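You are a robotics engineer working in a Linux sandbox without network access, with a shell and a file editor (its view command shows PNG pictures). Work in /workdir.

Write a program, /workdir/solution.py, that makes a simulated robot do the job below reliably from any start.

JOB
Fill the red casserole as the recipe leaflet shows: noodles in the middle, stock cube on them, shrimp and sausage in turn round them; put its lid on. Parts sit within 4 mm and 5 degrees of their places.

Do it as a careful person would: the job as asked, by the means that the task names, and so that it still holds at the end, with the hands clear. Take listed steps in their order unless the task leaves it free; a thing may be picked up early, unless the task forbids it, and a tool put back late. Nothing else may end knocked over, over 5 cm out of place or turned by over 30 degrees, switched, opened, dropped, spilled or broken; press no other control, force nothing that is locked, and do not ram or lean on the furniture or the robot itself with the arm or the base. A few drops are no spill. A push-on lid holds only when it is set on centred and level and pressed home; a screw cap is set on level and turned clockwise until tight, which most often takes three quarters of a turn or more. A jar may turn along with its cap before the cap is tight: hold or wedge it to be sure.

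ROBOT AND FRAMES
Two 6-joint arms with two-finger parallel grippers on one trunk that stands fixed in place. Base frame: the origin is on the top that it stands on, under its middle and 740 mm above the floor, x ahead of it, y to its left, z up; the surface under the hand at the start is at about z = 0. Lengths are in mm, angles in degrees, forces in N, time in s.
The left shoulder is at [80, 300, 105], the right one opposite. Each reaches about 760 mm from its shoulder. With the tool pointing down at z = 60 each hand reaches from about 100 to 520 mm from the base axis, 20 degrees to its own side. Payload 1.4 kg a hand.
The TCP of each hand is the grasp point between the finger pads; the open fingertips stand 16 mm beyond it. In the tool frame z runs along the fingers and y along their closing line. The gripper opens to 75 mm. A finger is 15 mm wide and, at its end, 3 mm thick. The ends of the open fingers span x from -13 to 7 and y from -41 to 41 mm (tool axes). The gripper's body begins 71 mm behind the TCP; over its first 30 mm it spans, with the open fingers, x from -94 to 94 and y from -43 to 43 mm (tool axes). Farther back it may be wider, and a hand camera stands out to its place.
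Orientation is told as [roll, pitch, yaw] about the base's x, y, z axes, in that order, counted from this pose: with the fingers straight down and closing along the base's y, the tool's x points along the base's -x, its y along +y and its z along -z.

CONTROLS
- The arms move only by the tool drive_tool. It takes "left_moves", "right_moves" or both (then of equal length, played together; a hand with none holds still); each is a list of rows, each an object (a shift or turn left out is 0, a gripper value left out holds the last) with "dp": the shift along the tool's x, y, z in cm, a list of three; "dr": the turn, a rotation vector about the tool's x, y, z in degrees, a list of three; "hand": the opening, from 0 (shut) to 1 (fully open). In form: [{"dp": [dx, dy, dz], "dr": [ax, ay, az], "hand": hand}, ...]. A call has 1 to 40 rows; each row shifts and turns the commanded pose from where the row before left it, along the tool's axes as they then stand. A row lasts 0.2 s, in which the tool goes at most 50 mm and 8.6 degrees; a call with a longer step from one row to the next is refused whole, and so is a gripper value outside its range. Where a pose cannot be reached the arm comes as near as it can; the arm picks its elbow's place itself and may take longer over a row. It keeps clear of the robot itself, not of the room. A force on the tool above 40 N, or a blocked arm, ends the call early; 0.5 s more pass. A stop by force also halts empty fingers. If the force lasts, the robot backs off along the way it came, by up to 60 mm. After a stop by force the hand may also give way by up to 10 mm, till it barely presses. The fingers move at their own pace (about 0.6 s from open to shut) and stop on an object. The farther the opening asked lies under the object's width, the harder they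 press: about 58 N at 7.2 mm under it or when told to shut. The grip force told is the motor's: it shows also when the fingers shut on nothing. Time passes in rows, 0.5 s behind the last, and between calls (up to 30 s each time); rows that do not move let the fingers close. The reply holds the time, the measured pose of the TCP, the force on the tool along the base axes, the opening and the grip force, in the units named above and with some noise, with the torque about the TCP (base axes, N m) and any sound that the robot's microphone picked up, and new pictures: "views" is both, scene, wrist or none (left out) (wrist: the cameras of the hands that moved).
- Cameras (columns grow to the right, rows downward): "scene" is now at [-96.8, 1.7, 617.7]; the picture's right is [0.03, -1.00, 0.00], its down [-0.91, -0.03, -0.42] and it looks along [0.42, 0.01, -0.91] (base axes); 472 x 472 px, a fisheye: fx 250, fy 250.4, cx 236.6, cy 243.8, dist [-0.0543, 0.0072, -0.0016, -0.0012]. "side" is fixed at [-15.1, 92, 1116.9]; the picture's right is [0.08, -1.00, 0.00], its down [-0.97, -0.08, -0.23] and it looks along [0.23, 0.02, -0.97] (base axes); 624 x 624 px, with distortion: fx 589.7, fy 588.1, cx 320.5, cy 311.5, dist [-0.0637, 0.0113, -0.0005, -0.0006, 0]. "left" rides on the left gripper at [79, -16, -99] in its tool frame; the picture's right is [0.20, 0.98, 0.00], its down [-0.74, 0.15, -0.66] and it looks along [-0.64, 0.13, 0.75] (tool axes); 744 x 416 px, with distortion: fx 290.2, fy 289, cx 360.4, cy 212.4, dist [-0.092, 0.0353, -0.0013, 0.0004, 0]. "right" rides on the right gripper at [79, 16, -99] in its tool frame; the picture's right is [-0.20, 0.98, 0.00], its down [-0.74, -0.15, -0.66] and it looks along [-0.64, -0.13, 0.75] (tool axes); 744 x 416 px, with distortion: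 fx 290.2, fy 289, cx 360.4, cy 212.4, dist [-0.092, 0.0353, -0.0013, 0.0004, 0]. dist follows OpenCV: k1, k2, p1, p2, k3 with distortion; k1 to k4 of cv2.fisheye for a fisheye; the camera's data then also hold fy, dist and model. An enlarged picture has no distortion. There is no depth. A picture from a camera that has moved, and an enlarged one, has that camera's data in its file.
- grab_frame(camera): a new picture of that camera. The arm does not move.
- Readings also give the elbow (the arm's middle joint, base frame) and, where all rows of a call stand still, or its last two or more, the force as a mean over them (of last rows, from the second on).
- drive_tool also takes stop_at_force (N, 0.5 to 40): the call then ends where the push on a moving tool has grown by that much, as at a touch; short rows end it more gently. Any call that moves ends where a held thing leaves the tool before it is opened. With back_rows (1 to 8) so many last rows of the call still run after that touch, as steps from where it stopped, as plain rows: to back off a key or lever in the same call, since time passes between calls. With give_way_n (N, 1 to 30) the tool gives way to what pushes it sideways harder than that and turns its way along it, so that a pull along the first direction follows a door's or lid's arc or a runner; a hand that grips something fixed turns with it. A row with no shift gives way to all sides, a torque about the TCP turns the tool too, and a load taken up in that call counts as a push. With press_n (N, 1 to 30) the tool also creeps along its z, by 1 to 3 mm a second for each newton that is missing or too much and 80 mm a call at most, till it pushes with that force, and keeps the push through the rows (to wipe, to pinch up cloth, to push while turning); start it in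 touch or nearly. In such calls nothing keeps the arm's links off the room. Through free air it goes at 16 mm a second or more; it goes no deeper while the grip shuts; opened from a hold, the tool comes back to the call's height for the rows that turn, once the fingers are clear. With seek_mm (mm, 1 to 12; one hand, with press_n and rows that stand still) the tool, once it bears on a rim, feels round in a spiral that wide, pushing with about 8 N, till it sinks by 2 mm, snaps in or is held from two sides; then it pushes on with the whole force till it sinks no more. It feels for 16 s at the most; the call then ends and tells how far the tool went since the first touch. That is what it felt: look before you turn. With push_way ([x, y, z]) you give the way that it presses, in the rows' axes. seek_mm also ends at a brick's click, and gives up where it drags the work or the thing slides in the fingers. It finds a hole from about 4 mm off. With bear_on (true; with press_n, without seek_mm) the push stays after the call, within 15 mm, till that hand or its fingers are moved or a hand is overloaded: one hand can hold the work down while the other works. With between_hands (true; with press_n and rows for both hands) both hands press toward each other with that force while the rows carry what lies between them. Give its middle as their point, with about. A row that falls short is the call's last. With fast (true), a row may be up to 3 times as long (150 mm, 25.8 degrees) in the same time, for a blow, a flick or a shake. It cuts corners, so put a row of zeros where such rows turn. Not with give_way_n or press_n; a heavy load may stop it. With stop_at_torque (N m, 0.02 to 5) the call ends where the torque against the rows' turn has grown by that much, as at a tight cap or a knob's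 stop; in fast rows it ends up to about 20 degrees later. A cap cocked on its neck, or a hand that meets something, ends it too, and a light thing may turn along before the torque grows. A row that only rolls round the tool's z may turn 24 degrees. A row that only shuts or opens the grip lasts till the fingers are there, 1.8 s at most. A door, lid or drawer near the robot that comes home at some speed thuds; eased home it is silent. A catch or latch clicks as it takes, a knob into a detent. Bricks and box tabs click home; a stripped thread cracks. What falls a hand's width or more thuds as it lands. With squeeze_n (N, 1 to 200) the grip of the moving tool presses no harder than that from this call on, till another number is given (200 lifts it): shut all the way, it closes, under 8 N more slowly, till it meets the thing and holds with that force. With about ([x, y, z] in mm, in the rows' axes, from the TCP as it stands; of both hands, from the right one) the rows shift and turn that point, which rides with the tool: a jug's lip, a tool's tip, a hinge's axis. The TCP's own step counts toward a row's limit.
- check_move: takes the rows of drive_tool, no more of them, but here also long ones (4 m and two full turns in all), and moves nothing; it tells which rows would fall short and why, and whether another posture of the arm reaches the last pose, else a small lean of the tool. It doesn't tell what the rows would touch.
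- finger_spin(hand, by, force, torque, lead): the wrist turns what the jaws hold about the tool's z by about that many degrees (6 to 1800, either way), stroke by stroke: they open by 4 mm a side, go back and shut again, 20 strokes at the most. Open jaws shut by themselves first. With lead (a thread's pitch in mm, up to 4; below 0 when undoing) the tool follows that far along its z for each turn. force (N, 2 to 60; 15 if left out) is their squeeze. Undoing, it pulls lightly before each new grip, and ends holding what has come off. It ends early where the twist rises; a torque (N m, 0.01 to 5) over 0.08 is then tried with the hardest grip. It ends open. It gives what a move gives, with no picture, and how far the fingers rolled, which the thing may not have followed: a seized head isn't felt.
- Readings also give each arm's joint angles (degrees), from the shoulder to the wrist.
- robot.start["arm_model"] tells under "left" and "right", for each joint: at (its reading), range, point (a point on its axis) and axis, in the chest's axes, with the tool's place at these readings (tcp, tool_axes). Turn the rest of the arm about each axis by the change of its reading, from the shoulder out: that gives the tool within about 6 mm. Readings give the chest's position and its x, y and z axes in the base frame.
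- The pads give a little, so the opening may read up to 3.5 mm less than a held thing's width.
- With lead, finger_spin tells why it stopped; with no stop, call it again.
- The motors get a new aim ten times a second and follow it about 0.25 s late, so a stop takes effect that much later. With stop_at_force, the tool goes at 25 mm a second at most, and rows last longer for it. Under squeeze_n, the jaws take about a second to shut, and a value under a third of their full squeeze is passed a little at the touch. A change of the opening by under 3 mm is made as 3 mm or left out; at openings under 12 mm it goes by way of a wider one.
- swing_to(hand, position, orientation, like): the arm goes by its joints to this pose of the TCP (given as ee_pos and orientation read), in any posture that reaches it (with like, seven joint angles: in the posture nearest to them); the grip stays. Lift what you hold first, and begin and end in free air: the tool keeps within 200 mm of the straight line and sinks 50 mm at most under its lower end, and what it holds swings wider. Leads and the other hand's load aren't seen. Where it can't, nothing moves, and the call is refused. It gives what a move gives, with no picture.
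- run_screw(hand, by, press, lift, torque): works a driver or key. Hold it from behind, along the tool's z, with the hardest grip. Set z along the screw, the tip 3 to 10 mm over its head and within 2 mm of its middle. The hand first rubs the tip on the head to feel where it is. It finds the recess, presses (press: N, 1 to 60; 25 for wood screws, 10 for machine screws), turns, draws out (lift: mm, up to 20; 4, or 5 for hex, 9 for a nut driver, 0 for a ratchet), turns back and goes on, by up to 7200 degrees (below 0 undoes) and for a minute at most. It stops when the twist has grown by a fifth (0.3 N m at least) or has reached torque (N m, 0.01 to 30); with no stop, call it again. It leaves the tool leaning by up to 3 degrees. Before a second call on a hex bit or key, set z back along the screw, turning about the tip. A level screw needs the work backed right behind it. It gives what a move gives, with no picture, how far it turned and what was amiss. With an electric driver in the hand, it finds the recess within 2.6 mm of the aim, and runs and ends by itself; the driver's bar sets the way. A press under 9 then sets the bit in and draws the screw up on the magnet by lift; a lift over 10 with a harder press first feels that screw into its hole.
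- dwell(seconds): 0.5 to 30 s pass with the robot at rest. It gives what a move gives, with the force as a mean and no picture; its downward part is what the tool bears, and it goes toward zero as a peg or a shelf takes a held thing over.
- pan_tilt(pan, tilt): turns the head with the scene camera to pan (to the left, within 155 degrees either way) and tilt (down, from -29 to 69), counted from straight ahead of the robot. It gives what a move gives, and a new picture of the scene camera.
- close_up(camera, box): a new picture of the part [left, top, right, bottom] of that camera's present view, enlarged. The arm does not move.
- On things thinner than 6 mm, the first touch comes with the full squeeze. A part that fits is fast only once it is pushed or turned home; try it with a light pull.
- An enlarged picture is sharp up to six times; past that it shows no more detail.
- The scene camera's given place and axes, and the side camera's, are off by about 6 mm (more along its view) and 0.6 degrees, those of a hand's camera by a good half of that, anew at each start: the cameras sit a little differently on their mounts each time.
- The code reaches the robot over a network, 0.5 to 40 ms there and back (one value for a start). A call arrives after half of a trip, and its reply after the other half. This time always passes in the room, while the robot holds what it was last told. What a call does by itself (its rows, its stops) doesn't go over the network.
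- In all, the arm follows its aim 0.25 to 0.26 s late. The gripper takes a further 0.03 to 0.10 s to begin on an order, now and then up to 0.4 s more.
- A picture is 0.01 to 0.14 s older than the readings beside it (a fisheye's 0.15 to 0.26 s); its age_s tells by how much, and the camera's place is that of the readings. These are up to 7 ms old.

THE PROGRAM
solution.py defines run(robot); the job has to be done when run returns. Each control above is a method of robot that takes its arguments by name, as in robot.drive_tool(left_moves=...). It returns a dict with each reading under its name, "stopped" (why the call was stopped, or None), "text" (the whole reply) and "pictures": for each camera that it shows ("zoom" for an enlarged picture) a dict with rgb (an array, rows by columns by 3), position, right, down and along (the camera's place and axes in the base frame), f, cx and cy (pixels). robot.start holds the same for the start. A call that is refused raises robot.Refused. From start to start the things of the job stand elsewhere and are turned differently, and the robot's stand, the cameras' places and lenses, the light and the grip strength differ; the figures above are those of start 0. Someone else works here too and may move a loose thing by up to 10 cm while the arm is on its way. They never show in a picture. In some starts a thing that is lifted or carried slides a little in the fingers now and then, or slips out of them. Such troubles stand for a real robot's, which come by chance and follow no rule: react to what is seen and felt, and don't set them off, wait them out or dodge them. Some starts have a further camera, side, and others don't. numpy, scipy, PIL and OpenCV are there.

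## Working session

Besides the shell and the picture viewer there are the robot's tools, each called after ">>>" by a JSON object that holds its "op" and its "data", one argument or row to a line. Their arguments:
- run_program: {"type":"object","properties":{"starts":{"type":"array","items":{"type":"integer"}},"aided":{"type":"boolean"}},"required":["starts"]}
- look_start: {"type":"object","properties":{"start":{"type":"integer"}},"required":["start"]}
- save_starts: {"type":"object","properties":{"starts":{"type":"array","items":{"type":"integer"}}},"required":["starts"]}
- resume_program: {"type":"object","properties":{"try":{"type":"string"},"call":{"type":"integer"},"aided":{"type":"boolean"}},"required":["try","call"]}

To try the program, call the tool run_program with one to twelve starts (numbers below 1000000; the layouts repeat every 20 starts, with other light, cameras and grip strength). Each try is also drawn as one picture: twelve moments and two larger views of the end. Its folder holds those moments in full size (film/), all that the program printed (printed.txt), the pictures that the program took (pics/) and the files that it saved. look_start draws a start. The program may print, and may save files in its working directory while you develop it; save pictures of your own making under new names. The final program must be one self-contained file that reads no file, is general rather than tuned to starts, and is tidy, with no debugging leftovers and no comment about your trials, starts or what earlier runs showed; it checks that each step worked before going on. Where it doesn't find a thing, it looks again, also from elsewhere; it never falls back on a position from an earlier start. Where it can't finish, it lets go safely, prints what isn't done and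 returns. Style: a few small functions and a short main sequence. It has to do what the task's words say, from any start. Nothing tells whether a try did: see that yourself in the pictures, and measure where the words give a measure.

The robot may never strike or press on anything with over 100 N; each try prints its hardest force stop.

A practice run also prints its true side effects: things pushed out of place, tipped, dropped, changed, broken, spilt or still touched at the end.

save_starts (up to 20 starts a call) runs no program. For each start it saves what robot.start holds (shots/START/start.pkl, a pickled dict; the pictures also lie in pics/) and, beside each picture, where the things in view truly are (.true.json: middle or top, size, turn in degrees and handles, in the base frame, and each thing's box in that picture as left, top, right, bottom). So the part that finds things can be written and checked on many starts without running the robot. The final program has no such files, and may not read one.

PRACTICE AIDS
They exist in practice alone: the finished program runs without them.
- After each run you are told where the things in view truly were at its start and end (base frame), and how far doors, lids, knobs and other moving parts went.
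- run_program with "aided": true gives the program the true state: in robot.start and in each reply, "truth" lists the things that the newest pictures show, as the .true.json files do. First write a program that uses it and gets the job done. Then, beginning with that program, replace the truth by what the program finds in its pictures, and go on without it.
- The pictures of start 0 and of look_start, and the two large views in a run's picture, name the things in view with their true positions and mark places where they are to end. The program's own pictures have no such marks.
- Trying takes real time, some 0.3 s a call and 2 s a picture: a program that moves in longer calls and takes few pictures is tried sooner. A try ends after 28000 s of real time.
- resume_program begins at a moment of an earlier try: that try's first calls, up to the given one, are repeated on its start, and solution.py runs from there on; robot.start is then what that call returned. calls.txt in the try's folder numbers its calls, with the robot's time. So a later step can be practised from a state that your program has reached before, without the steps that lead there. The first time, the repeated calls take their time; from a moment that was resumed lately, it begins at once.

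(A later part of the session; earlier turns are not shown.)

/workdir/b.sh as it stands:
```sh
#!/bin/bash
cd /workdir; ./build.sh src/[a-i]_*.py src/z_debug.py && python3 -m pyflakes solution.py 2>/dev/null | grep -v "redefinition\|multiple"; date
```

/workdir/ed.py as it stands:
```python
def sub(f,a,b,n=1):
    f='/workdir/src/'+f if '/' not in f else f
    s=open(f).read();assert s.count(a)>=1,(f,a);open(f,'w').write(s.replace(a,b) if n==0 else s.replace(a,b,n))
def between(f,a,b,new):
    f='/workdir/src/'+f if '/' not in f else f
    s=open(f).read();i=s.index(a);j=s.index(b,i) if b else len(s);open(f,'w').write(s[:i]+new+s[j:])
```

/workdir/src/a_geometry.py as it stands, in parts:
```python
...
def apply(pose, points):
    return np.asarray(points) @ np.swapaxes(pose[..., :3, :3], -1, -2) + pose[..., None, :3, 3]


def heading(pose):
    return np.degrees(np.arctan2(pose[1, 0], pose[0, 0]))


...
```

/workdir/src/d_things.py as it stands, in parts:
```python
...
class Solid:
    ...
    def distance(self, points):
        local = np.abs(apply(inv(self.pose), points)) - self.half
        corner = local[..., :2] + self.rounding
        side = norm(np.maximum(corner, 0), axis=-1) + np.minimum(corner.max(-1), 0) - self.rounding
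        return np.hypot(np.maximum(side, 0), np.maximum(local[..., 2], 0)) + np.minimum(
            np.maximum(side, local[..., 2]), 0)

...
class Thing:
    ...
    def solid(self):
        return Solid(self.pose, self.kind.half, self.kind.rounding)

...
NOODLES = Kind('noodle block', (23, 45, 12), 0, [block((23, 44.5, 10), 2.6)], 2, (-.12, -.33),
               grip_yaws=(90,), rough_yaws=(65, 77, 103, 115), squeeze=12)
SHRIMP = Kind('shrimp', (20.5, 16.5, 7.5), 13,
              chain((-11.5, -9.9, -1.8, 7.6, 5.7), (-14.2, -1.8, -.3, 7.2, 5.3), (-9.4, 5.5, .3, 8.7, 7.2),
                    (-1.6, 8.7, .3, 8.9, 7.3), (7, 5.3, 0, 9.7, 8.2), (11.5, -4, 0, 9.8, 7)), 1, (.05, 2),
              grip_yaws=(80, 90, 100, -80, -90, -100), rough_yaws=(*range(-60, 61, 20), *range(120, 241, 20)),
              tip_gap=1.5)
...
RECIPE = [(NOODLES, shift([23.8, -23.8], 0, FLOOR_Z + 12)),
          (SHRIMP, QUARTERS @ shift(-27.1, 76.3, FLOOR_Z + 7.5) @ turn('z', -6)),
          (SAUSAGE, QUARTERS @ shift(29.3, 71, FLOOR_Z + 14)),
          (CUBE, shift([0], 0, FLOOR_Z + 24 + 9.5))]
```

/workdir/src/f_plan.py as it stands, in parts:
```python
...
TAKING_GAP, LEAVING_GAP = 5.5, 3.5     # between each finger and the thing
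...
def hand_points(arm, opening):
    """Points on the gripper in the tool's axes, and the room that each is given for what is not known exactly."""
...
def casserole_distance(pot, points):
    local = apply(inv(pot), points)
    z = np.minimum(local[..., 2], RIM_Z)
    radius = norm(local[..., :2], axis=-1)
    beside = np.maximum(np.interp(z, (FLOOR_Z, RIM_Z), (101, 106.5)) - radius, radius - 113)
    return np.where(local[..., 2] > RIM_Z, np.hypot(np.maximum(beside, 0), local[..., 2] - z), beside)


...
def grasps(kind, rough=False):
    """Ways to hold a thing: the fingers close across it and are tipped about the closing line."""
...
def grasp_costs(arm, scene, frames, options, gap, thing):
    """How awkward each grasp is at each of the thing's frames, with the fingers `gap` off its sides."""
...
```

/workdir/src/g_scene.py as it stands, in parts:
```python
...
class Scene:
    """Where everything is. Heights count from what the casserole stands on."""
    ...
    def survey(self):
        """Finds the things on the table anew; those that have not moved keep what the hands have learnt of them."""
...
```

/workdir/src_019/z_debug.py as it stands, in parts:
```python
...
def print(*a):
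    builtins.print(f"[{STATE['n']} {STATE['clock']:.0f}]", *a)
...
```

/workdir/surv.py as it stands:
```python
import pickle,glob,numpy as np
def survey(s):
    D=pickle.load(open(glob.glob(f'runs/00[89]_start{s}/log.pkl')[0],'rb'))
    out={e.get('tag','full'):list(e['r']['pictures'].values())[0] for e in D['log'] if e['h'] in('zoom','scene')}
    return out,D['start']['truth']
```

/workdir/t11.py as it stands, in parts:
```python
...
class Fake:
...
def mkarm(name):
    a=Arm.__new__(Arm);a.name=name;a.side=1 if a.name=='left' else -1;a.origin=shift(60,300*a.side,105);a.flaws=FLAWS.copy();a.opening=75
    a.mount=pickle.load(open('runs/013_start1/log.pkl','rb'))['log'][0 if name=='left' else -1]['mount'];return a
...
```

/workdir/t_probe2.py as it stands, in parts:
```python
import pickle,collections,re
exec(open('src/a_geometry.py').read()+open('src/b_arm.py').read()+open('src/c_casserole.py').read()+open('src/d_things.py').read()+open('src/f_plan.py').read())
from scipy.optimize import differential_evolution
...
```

```bash
cd /workdir && cat > t35.py <<'E'
from t11 import *
arms=[mkarm(n) for n in('left','right')]
S,T=survey(22);sc=Scene(Fake(S));sc.things=[]
sc.things=[Thing(NOODLES,sc.pot@p) for p in RECIPE[0][1]]
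print(sc.pot[:3,3],heading(sc.pot))
import dataclasses
for yaws in ((80,90,100,-80,-90,-100),(86,96,106,-74,-84,-94)):
  K=dataclasses.replace(SHRIMP,grip_yaws=yaws)
  opts=grasps(K)
  goals=sc.pot@RECIPE[1][1]
  for a in arms:
    c=grasp_costs(a,sc,goals,opts,LEAVING_GAP,None)
    tot=c+[g.cost for g in opts]
    for i in range(4):
        j=tot[i].argmin();g=opts[j];tool=goals[i]@g.pose
        hand,margin=hand_points(a,g.width+7);pts=apply(tool,hand)
        dpot=(casserole_distance(sc.pot,pts)-margin);dn=np.min([t.solid.distance(pts)-margin for t in sc.things],0)
        print(a.name,i,'yaw',yaws[j//10],'tilt',(0,-12,12,-20,20,-28,28,-34,-41,-47)[j%10],'w %.1f'%g.width,'cost %.1f + %.1f'%(c[i,j],g.cost),'pot %.1f'%dpot.min(),hand[dpot.argmin()].round(),'noodle %.1f'%dn.min(),hand[dn.argmin()].round(),'floor %.1f'%pts[:,2].min())
E
python t35.py
```

```text
[366.2 149.8   0. ] -91.0419960340598
left 0 yaw 100 tilt -41 w 41.7 cost 10.2 + 6.2 pot 3.8 [-6. 27. 16.] noodle 5.4 [ 85. -29. -91.] floor 6.5
left 1 yaw -80 tilt 0 w 41.7 cost 25.6 + 2.0 pot 1.2 [  7. -42. -44.] noodle 5.3 [-30.  30. -12.] floor 6.5
left 2 yaw -80 tilt 0 w 41.7 cost 25.6 + 2.0 pot 1.2 [  7. -42. -44.] noodle 5.3 [-30.  30. -12.] floor 6.5
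left 3 yaw 100 tilt -41 w 41.7 cost 10.2 + 6.2 pot 3.8 [-6. 27. 16.] noodle 4.2 [ 85. -29. -91.] floor 6.5
right 0 yaw 100 tilt -47 w 41.7 cost 25.7 + 7.5 pot 1.3 [  98.   32. -110.] noodle 5.2 [  7. -33. -20.] floor 6.5
right 1 yaw 100 tilt -41 w 41.7 cost 10.2 + 6.2 pot 3.8 [-6. 27. 16.] noodle 6.5 [  7. -33. -20.] floor 6.5
right 2 yaw -90 tilt -12 w 42.7 cost 161.9 + 0.4 pot -3.4 [  7. -33. -20.] noodle 5.9 [-23.  30.  -4.] floor 6.5
right 3 yaw -90 tilt -12 w 42.7 cost 162.0 + 0.4 pot -3.4 [  7. -33. -20.] noodle 4.5 [-23.  30.  -4.] floor 6.5
left 0 yaw 106 tilt -34 w 41.0 cost 9.8 + 6.1 pot 3.7 [-44.  35. -28.] noodle 7.8 [  7.  30. -12.] floor 6.5
left 1 yaw -74 tilt 0 w 41.0 cost 4.8 + 3.2 pot 6.0 [  7. -41. -44.] noodle 5.3 [-30.  30. -12.] floor 6.5
left 2 yaw -74 tilt 0 w 41.0 cost 6.4 + 3.2 pot 6.0 [  7. -41. -44.] noodle 4.6 [-23. -29.  -4.] floor 6.5
left 3 yaw 106 tilt -34 w 41.0 cost 9.8 + 6.1 pot 3.7 [-44.  35. -28.] noodle 8.5 [  7.  30. -12.] floor 6.5
right 0 yaw 106 tilt -47 w 41.0 cost 5.3 + 8.7 pot 5.8 [  98.   32. -110.] noodle 6.1 [  7.  30. -12.] floor 6.5
right 1 yaw 106 tilt -41 w 41.0 cost 3.0 + 7.4 pot 7.6 [-6. 27. 16.] noodle 7.8 [  7.  30. -12.] floor 6.5
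right 2 yaw -74 tilt -12 w 41.0 cost 133.1 + 3.6 pot -3.0 [  7. -41. -44.] noodle 6.3 [-23. -29.  -4.] floor 6.5
right 3 yaw -74 tilt -12 w 41.0 cost 134.0 + 3.6 pot -3.0 [  7. -41. -44.] noodle 7.7 [-23. -29.  -4.] floor 6.5
```

```bash
cd /workdir && python - <<'E'
from ed import *
sub('d_things.py','grip_yaws=(80, 90, 100, -80, -90, -100)','grip_yaws=(85, 95, 105, -75, -85, -95)')
E
./b.sh; timeout 500 python t11.py 20 22 25; ls runs | tail -5; ls runs/019_start0; tail -5 runs/019_start0/calls.txt
```

```text
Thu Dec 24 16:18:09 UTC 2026
20 noR7 noR55>0 noL18 shL17 shL17 shR19 shL27 saR11 saL11 saR12 saR27>64 saL14 stR34>64 stL13 lidl4 t28
22 noL6 noR24 shL17 shL28 shR39>0 shL17 shR48>0 shL29 saL11 saL13 saR20 saR25 stR15 lidl4 t20
25 noL6 noR21 shL17 shR19 shR23 shR59>0 shL29 saR11 saL12 saL13 saR13 stR16 lidl4 t20
018_start1
019_start0
019_start1
019_start2
020_start1
calls.pkl
calls.txt
film
film.png
log.pkl
pics
printed.txt
solution.py
912 1622.2 s drive_tool
913 1623.2 s drive_tool
914 1628.9 s drive_tool
915 1628.9 s close_up
916 1632.9 s drive_tool
```

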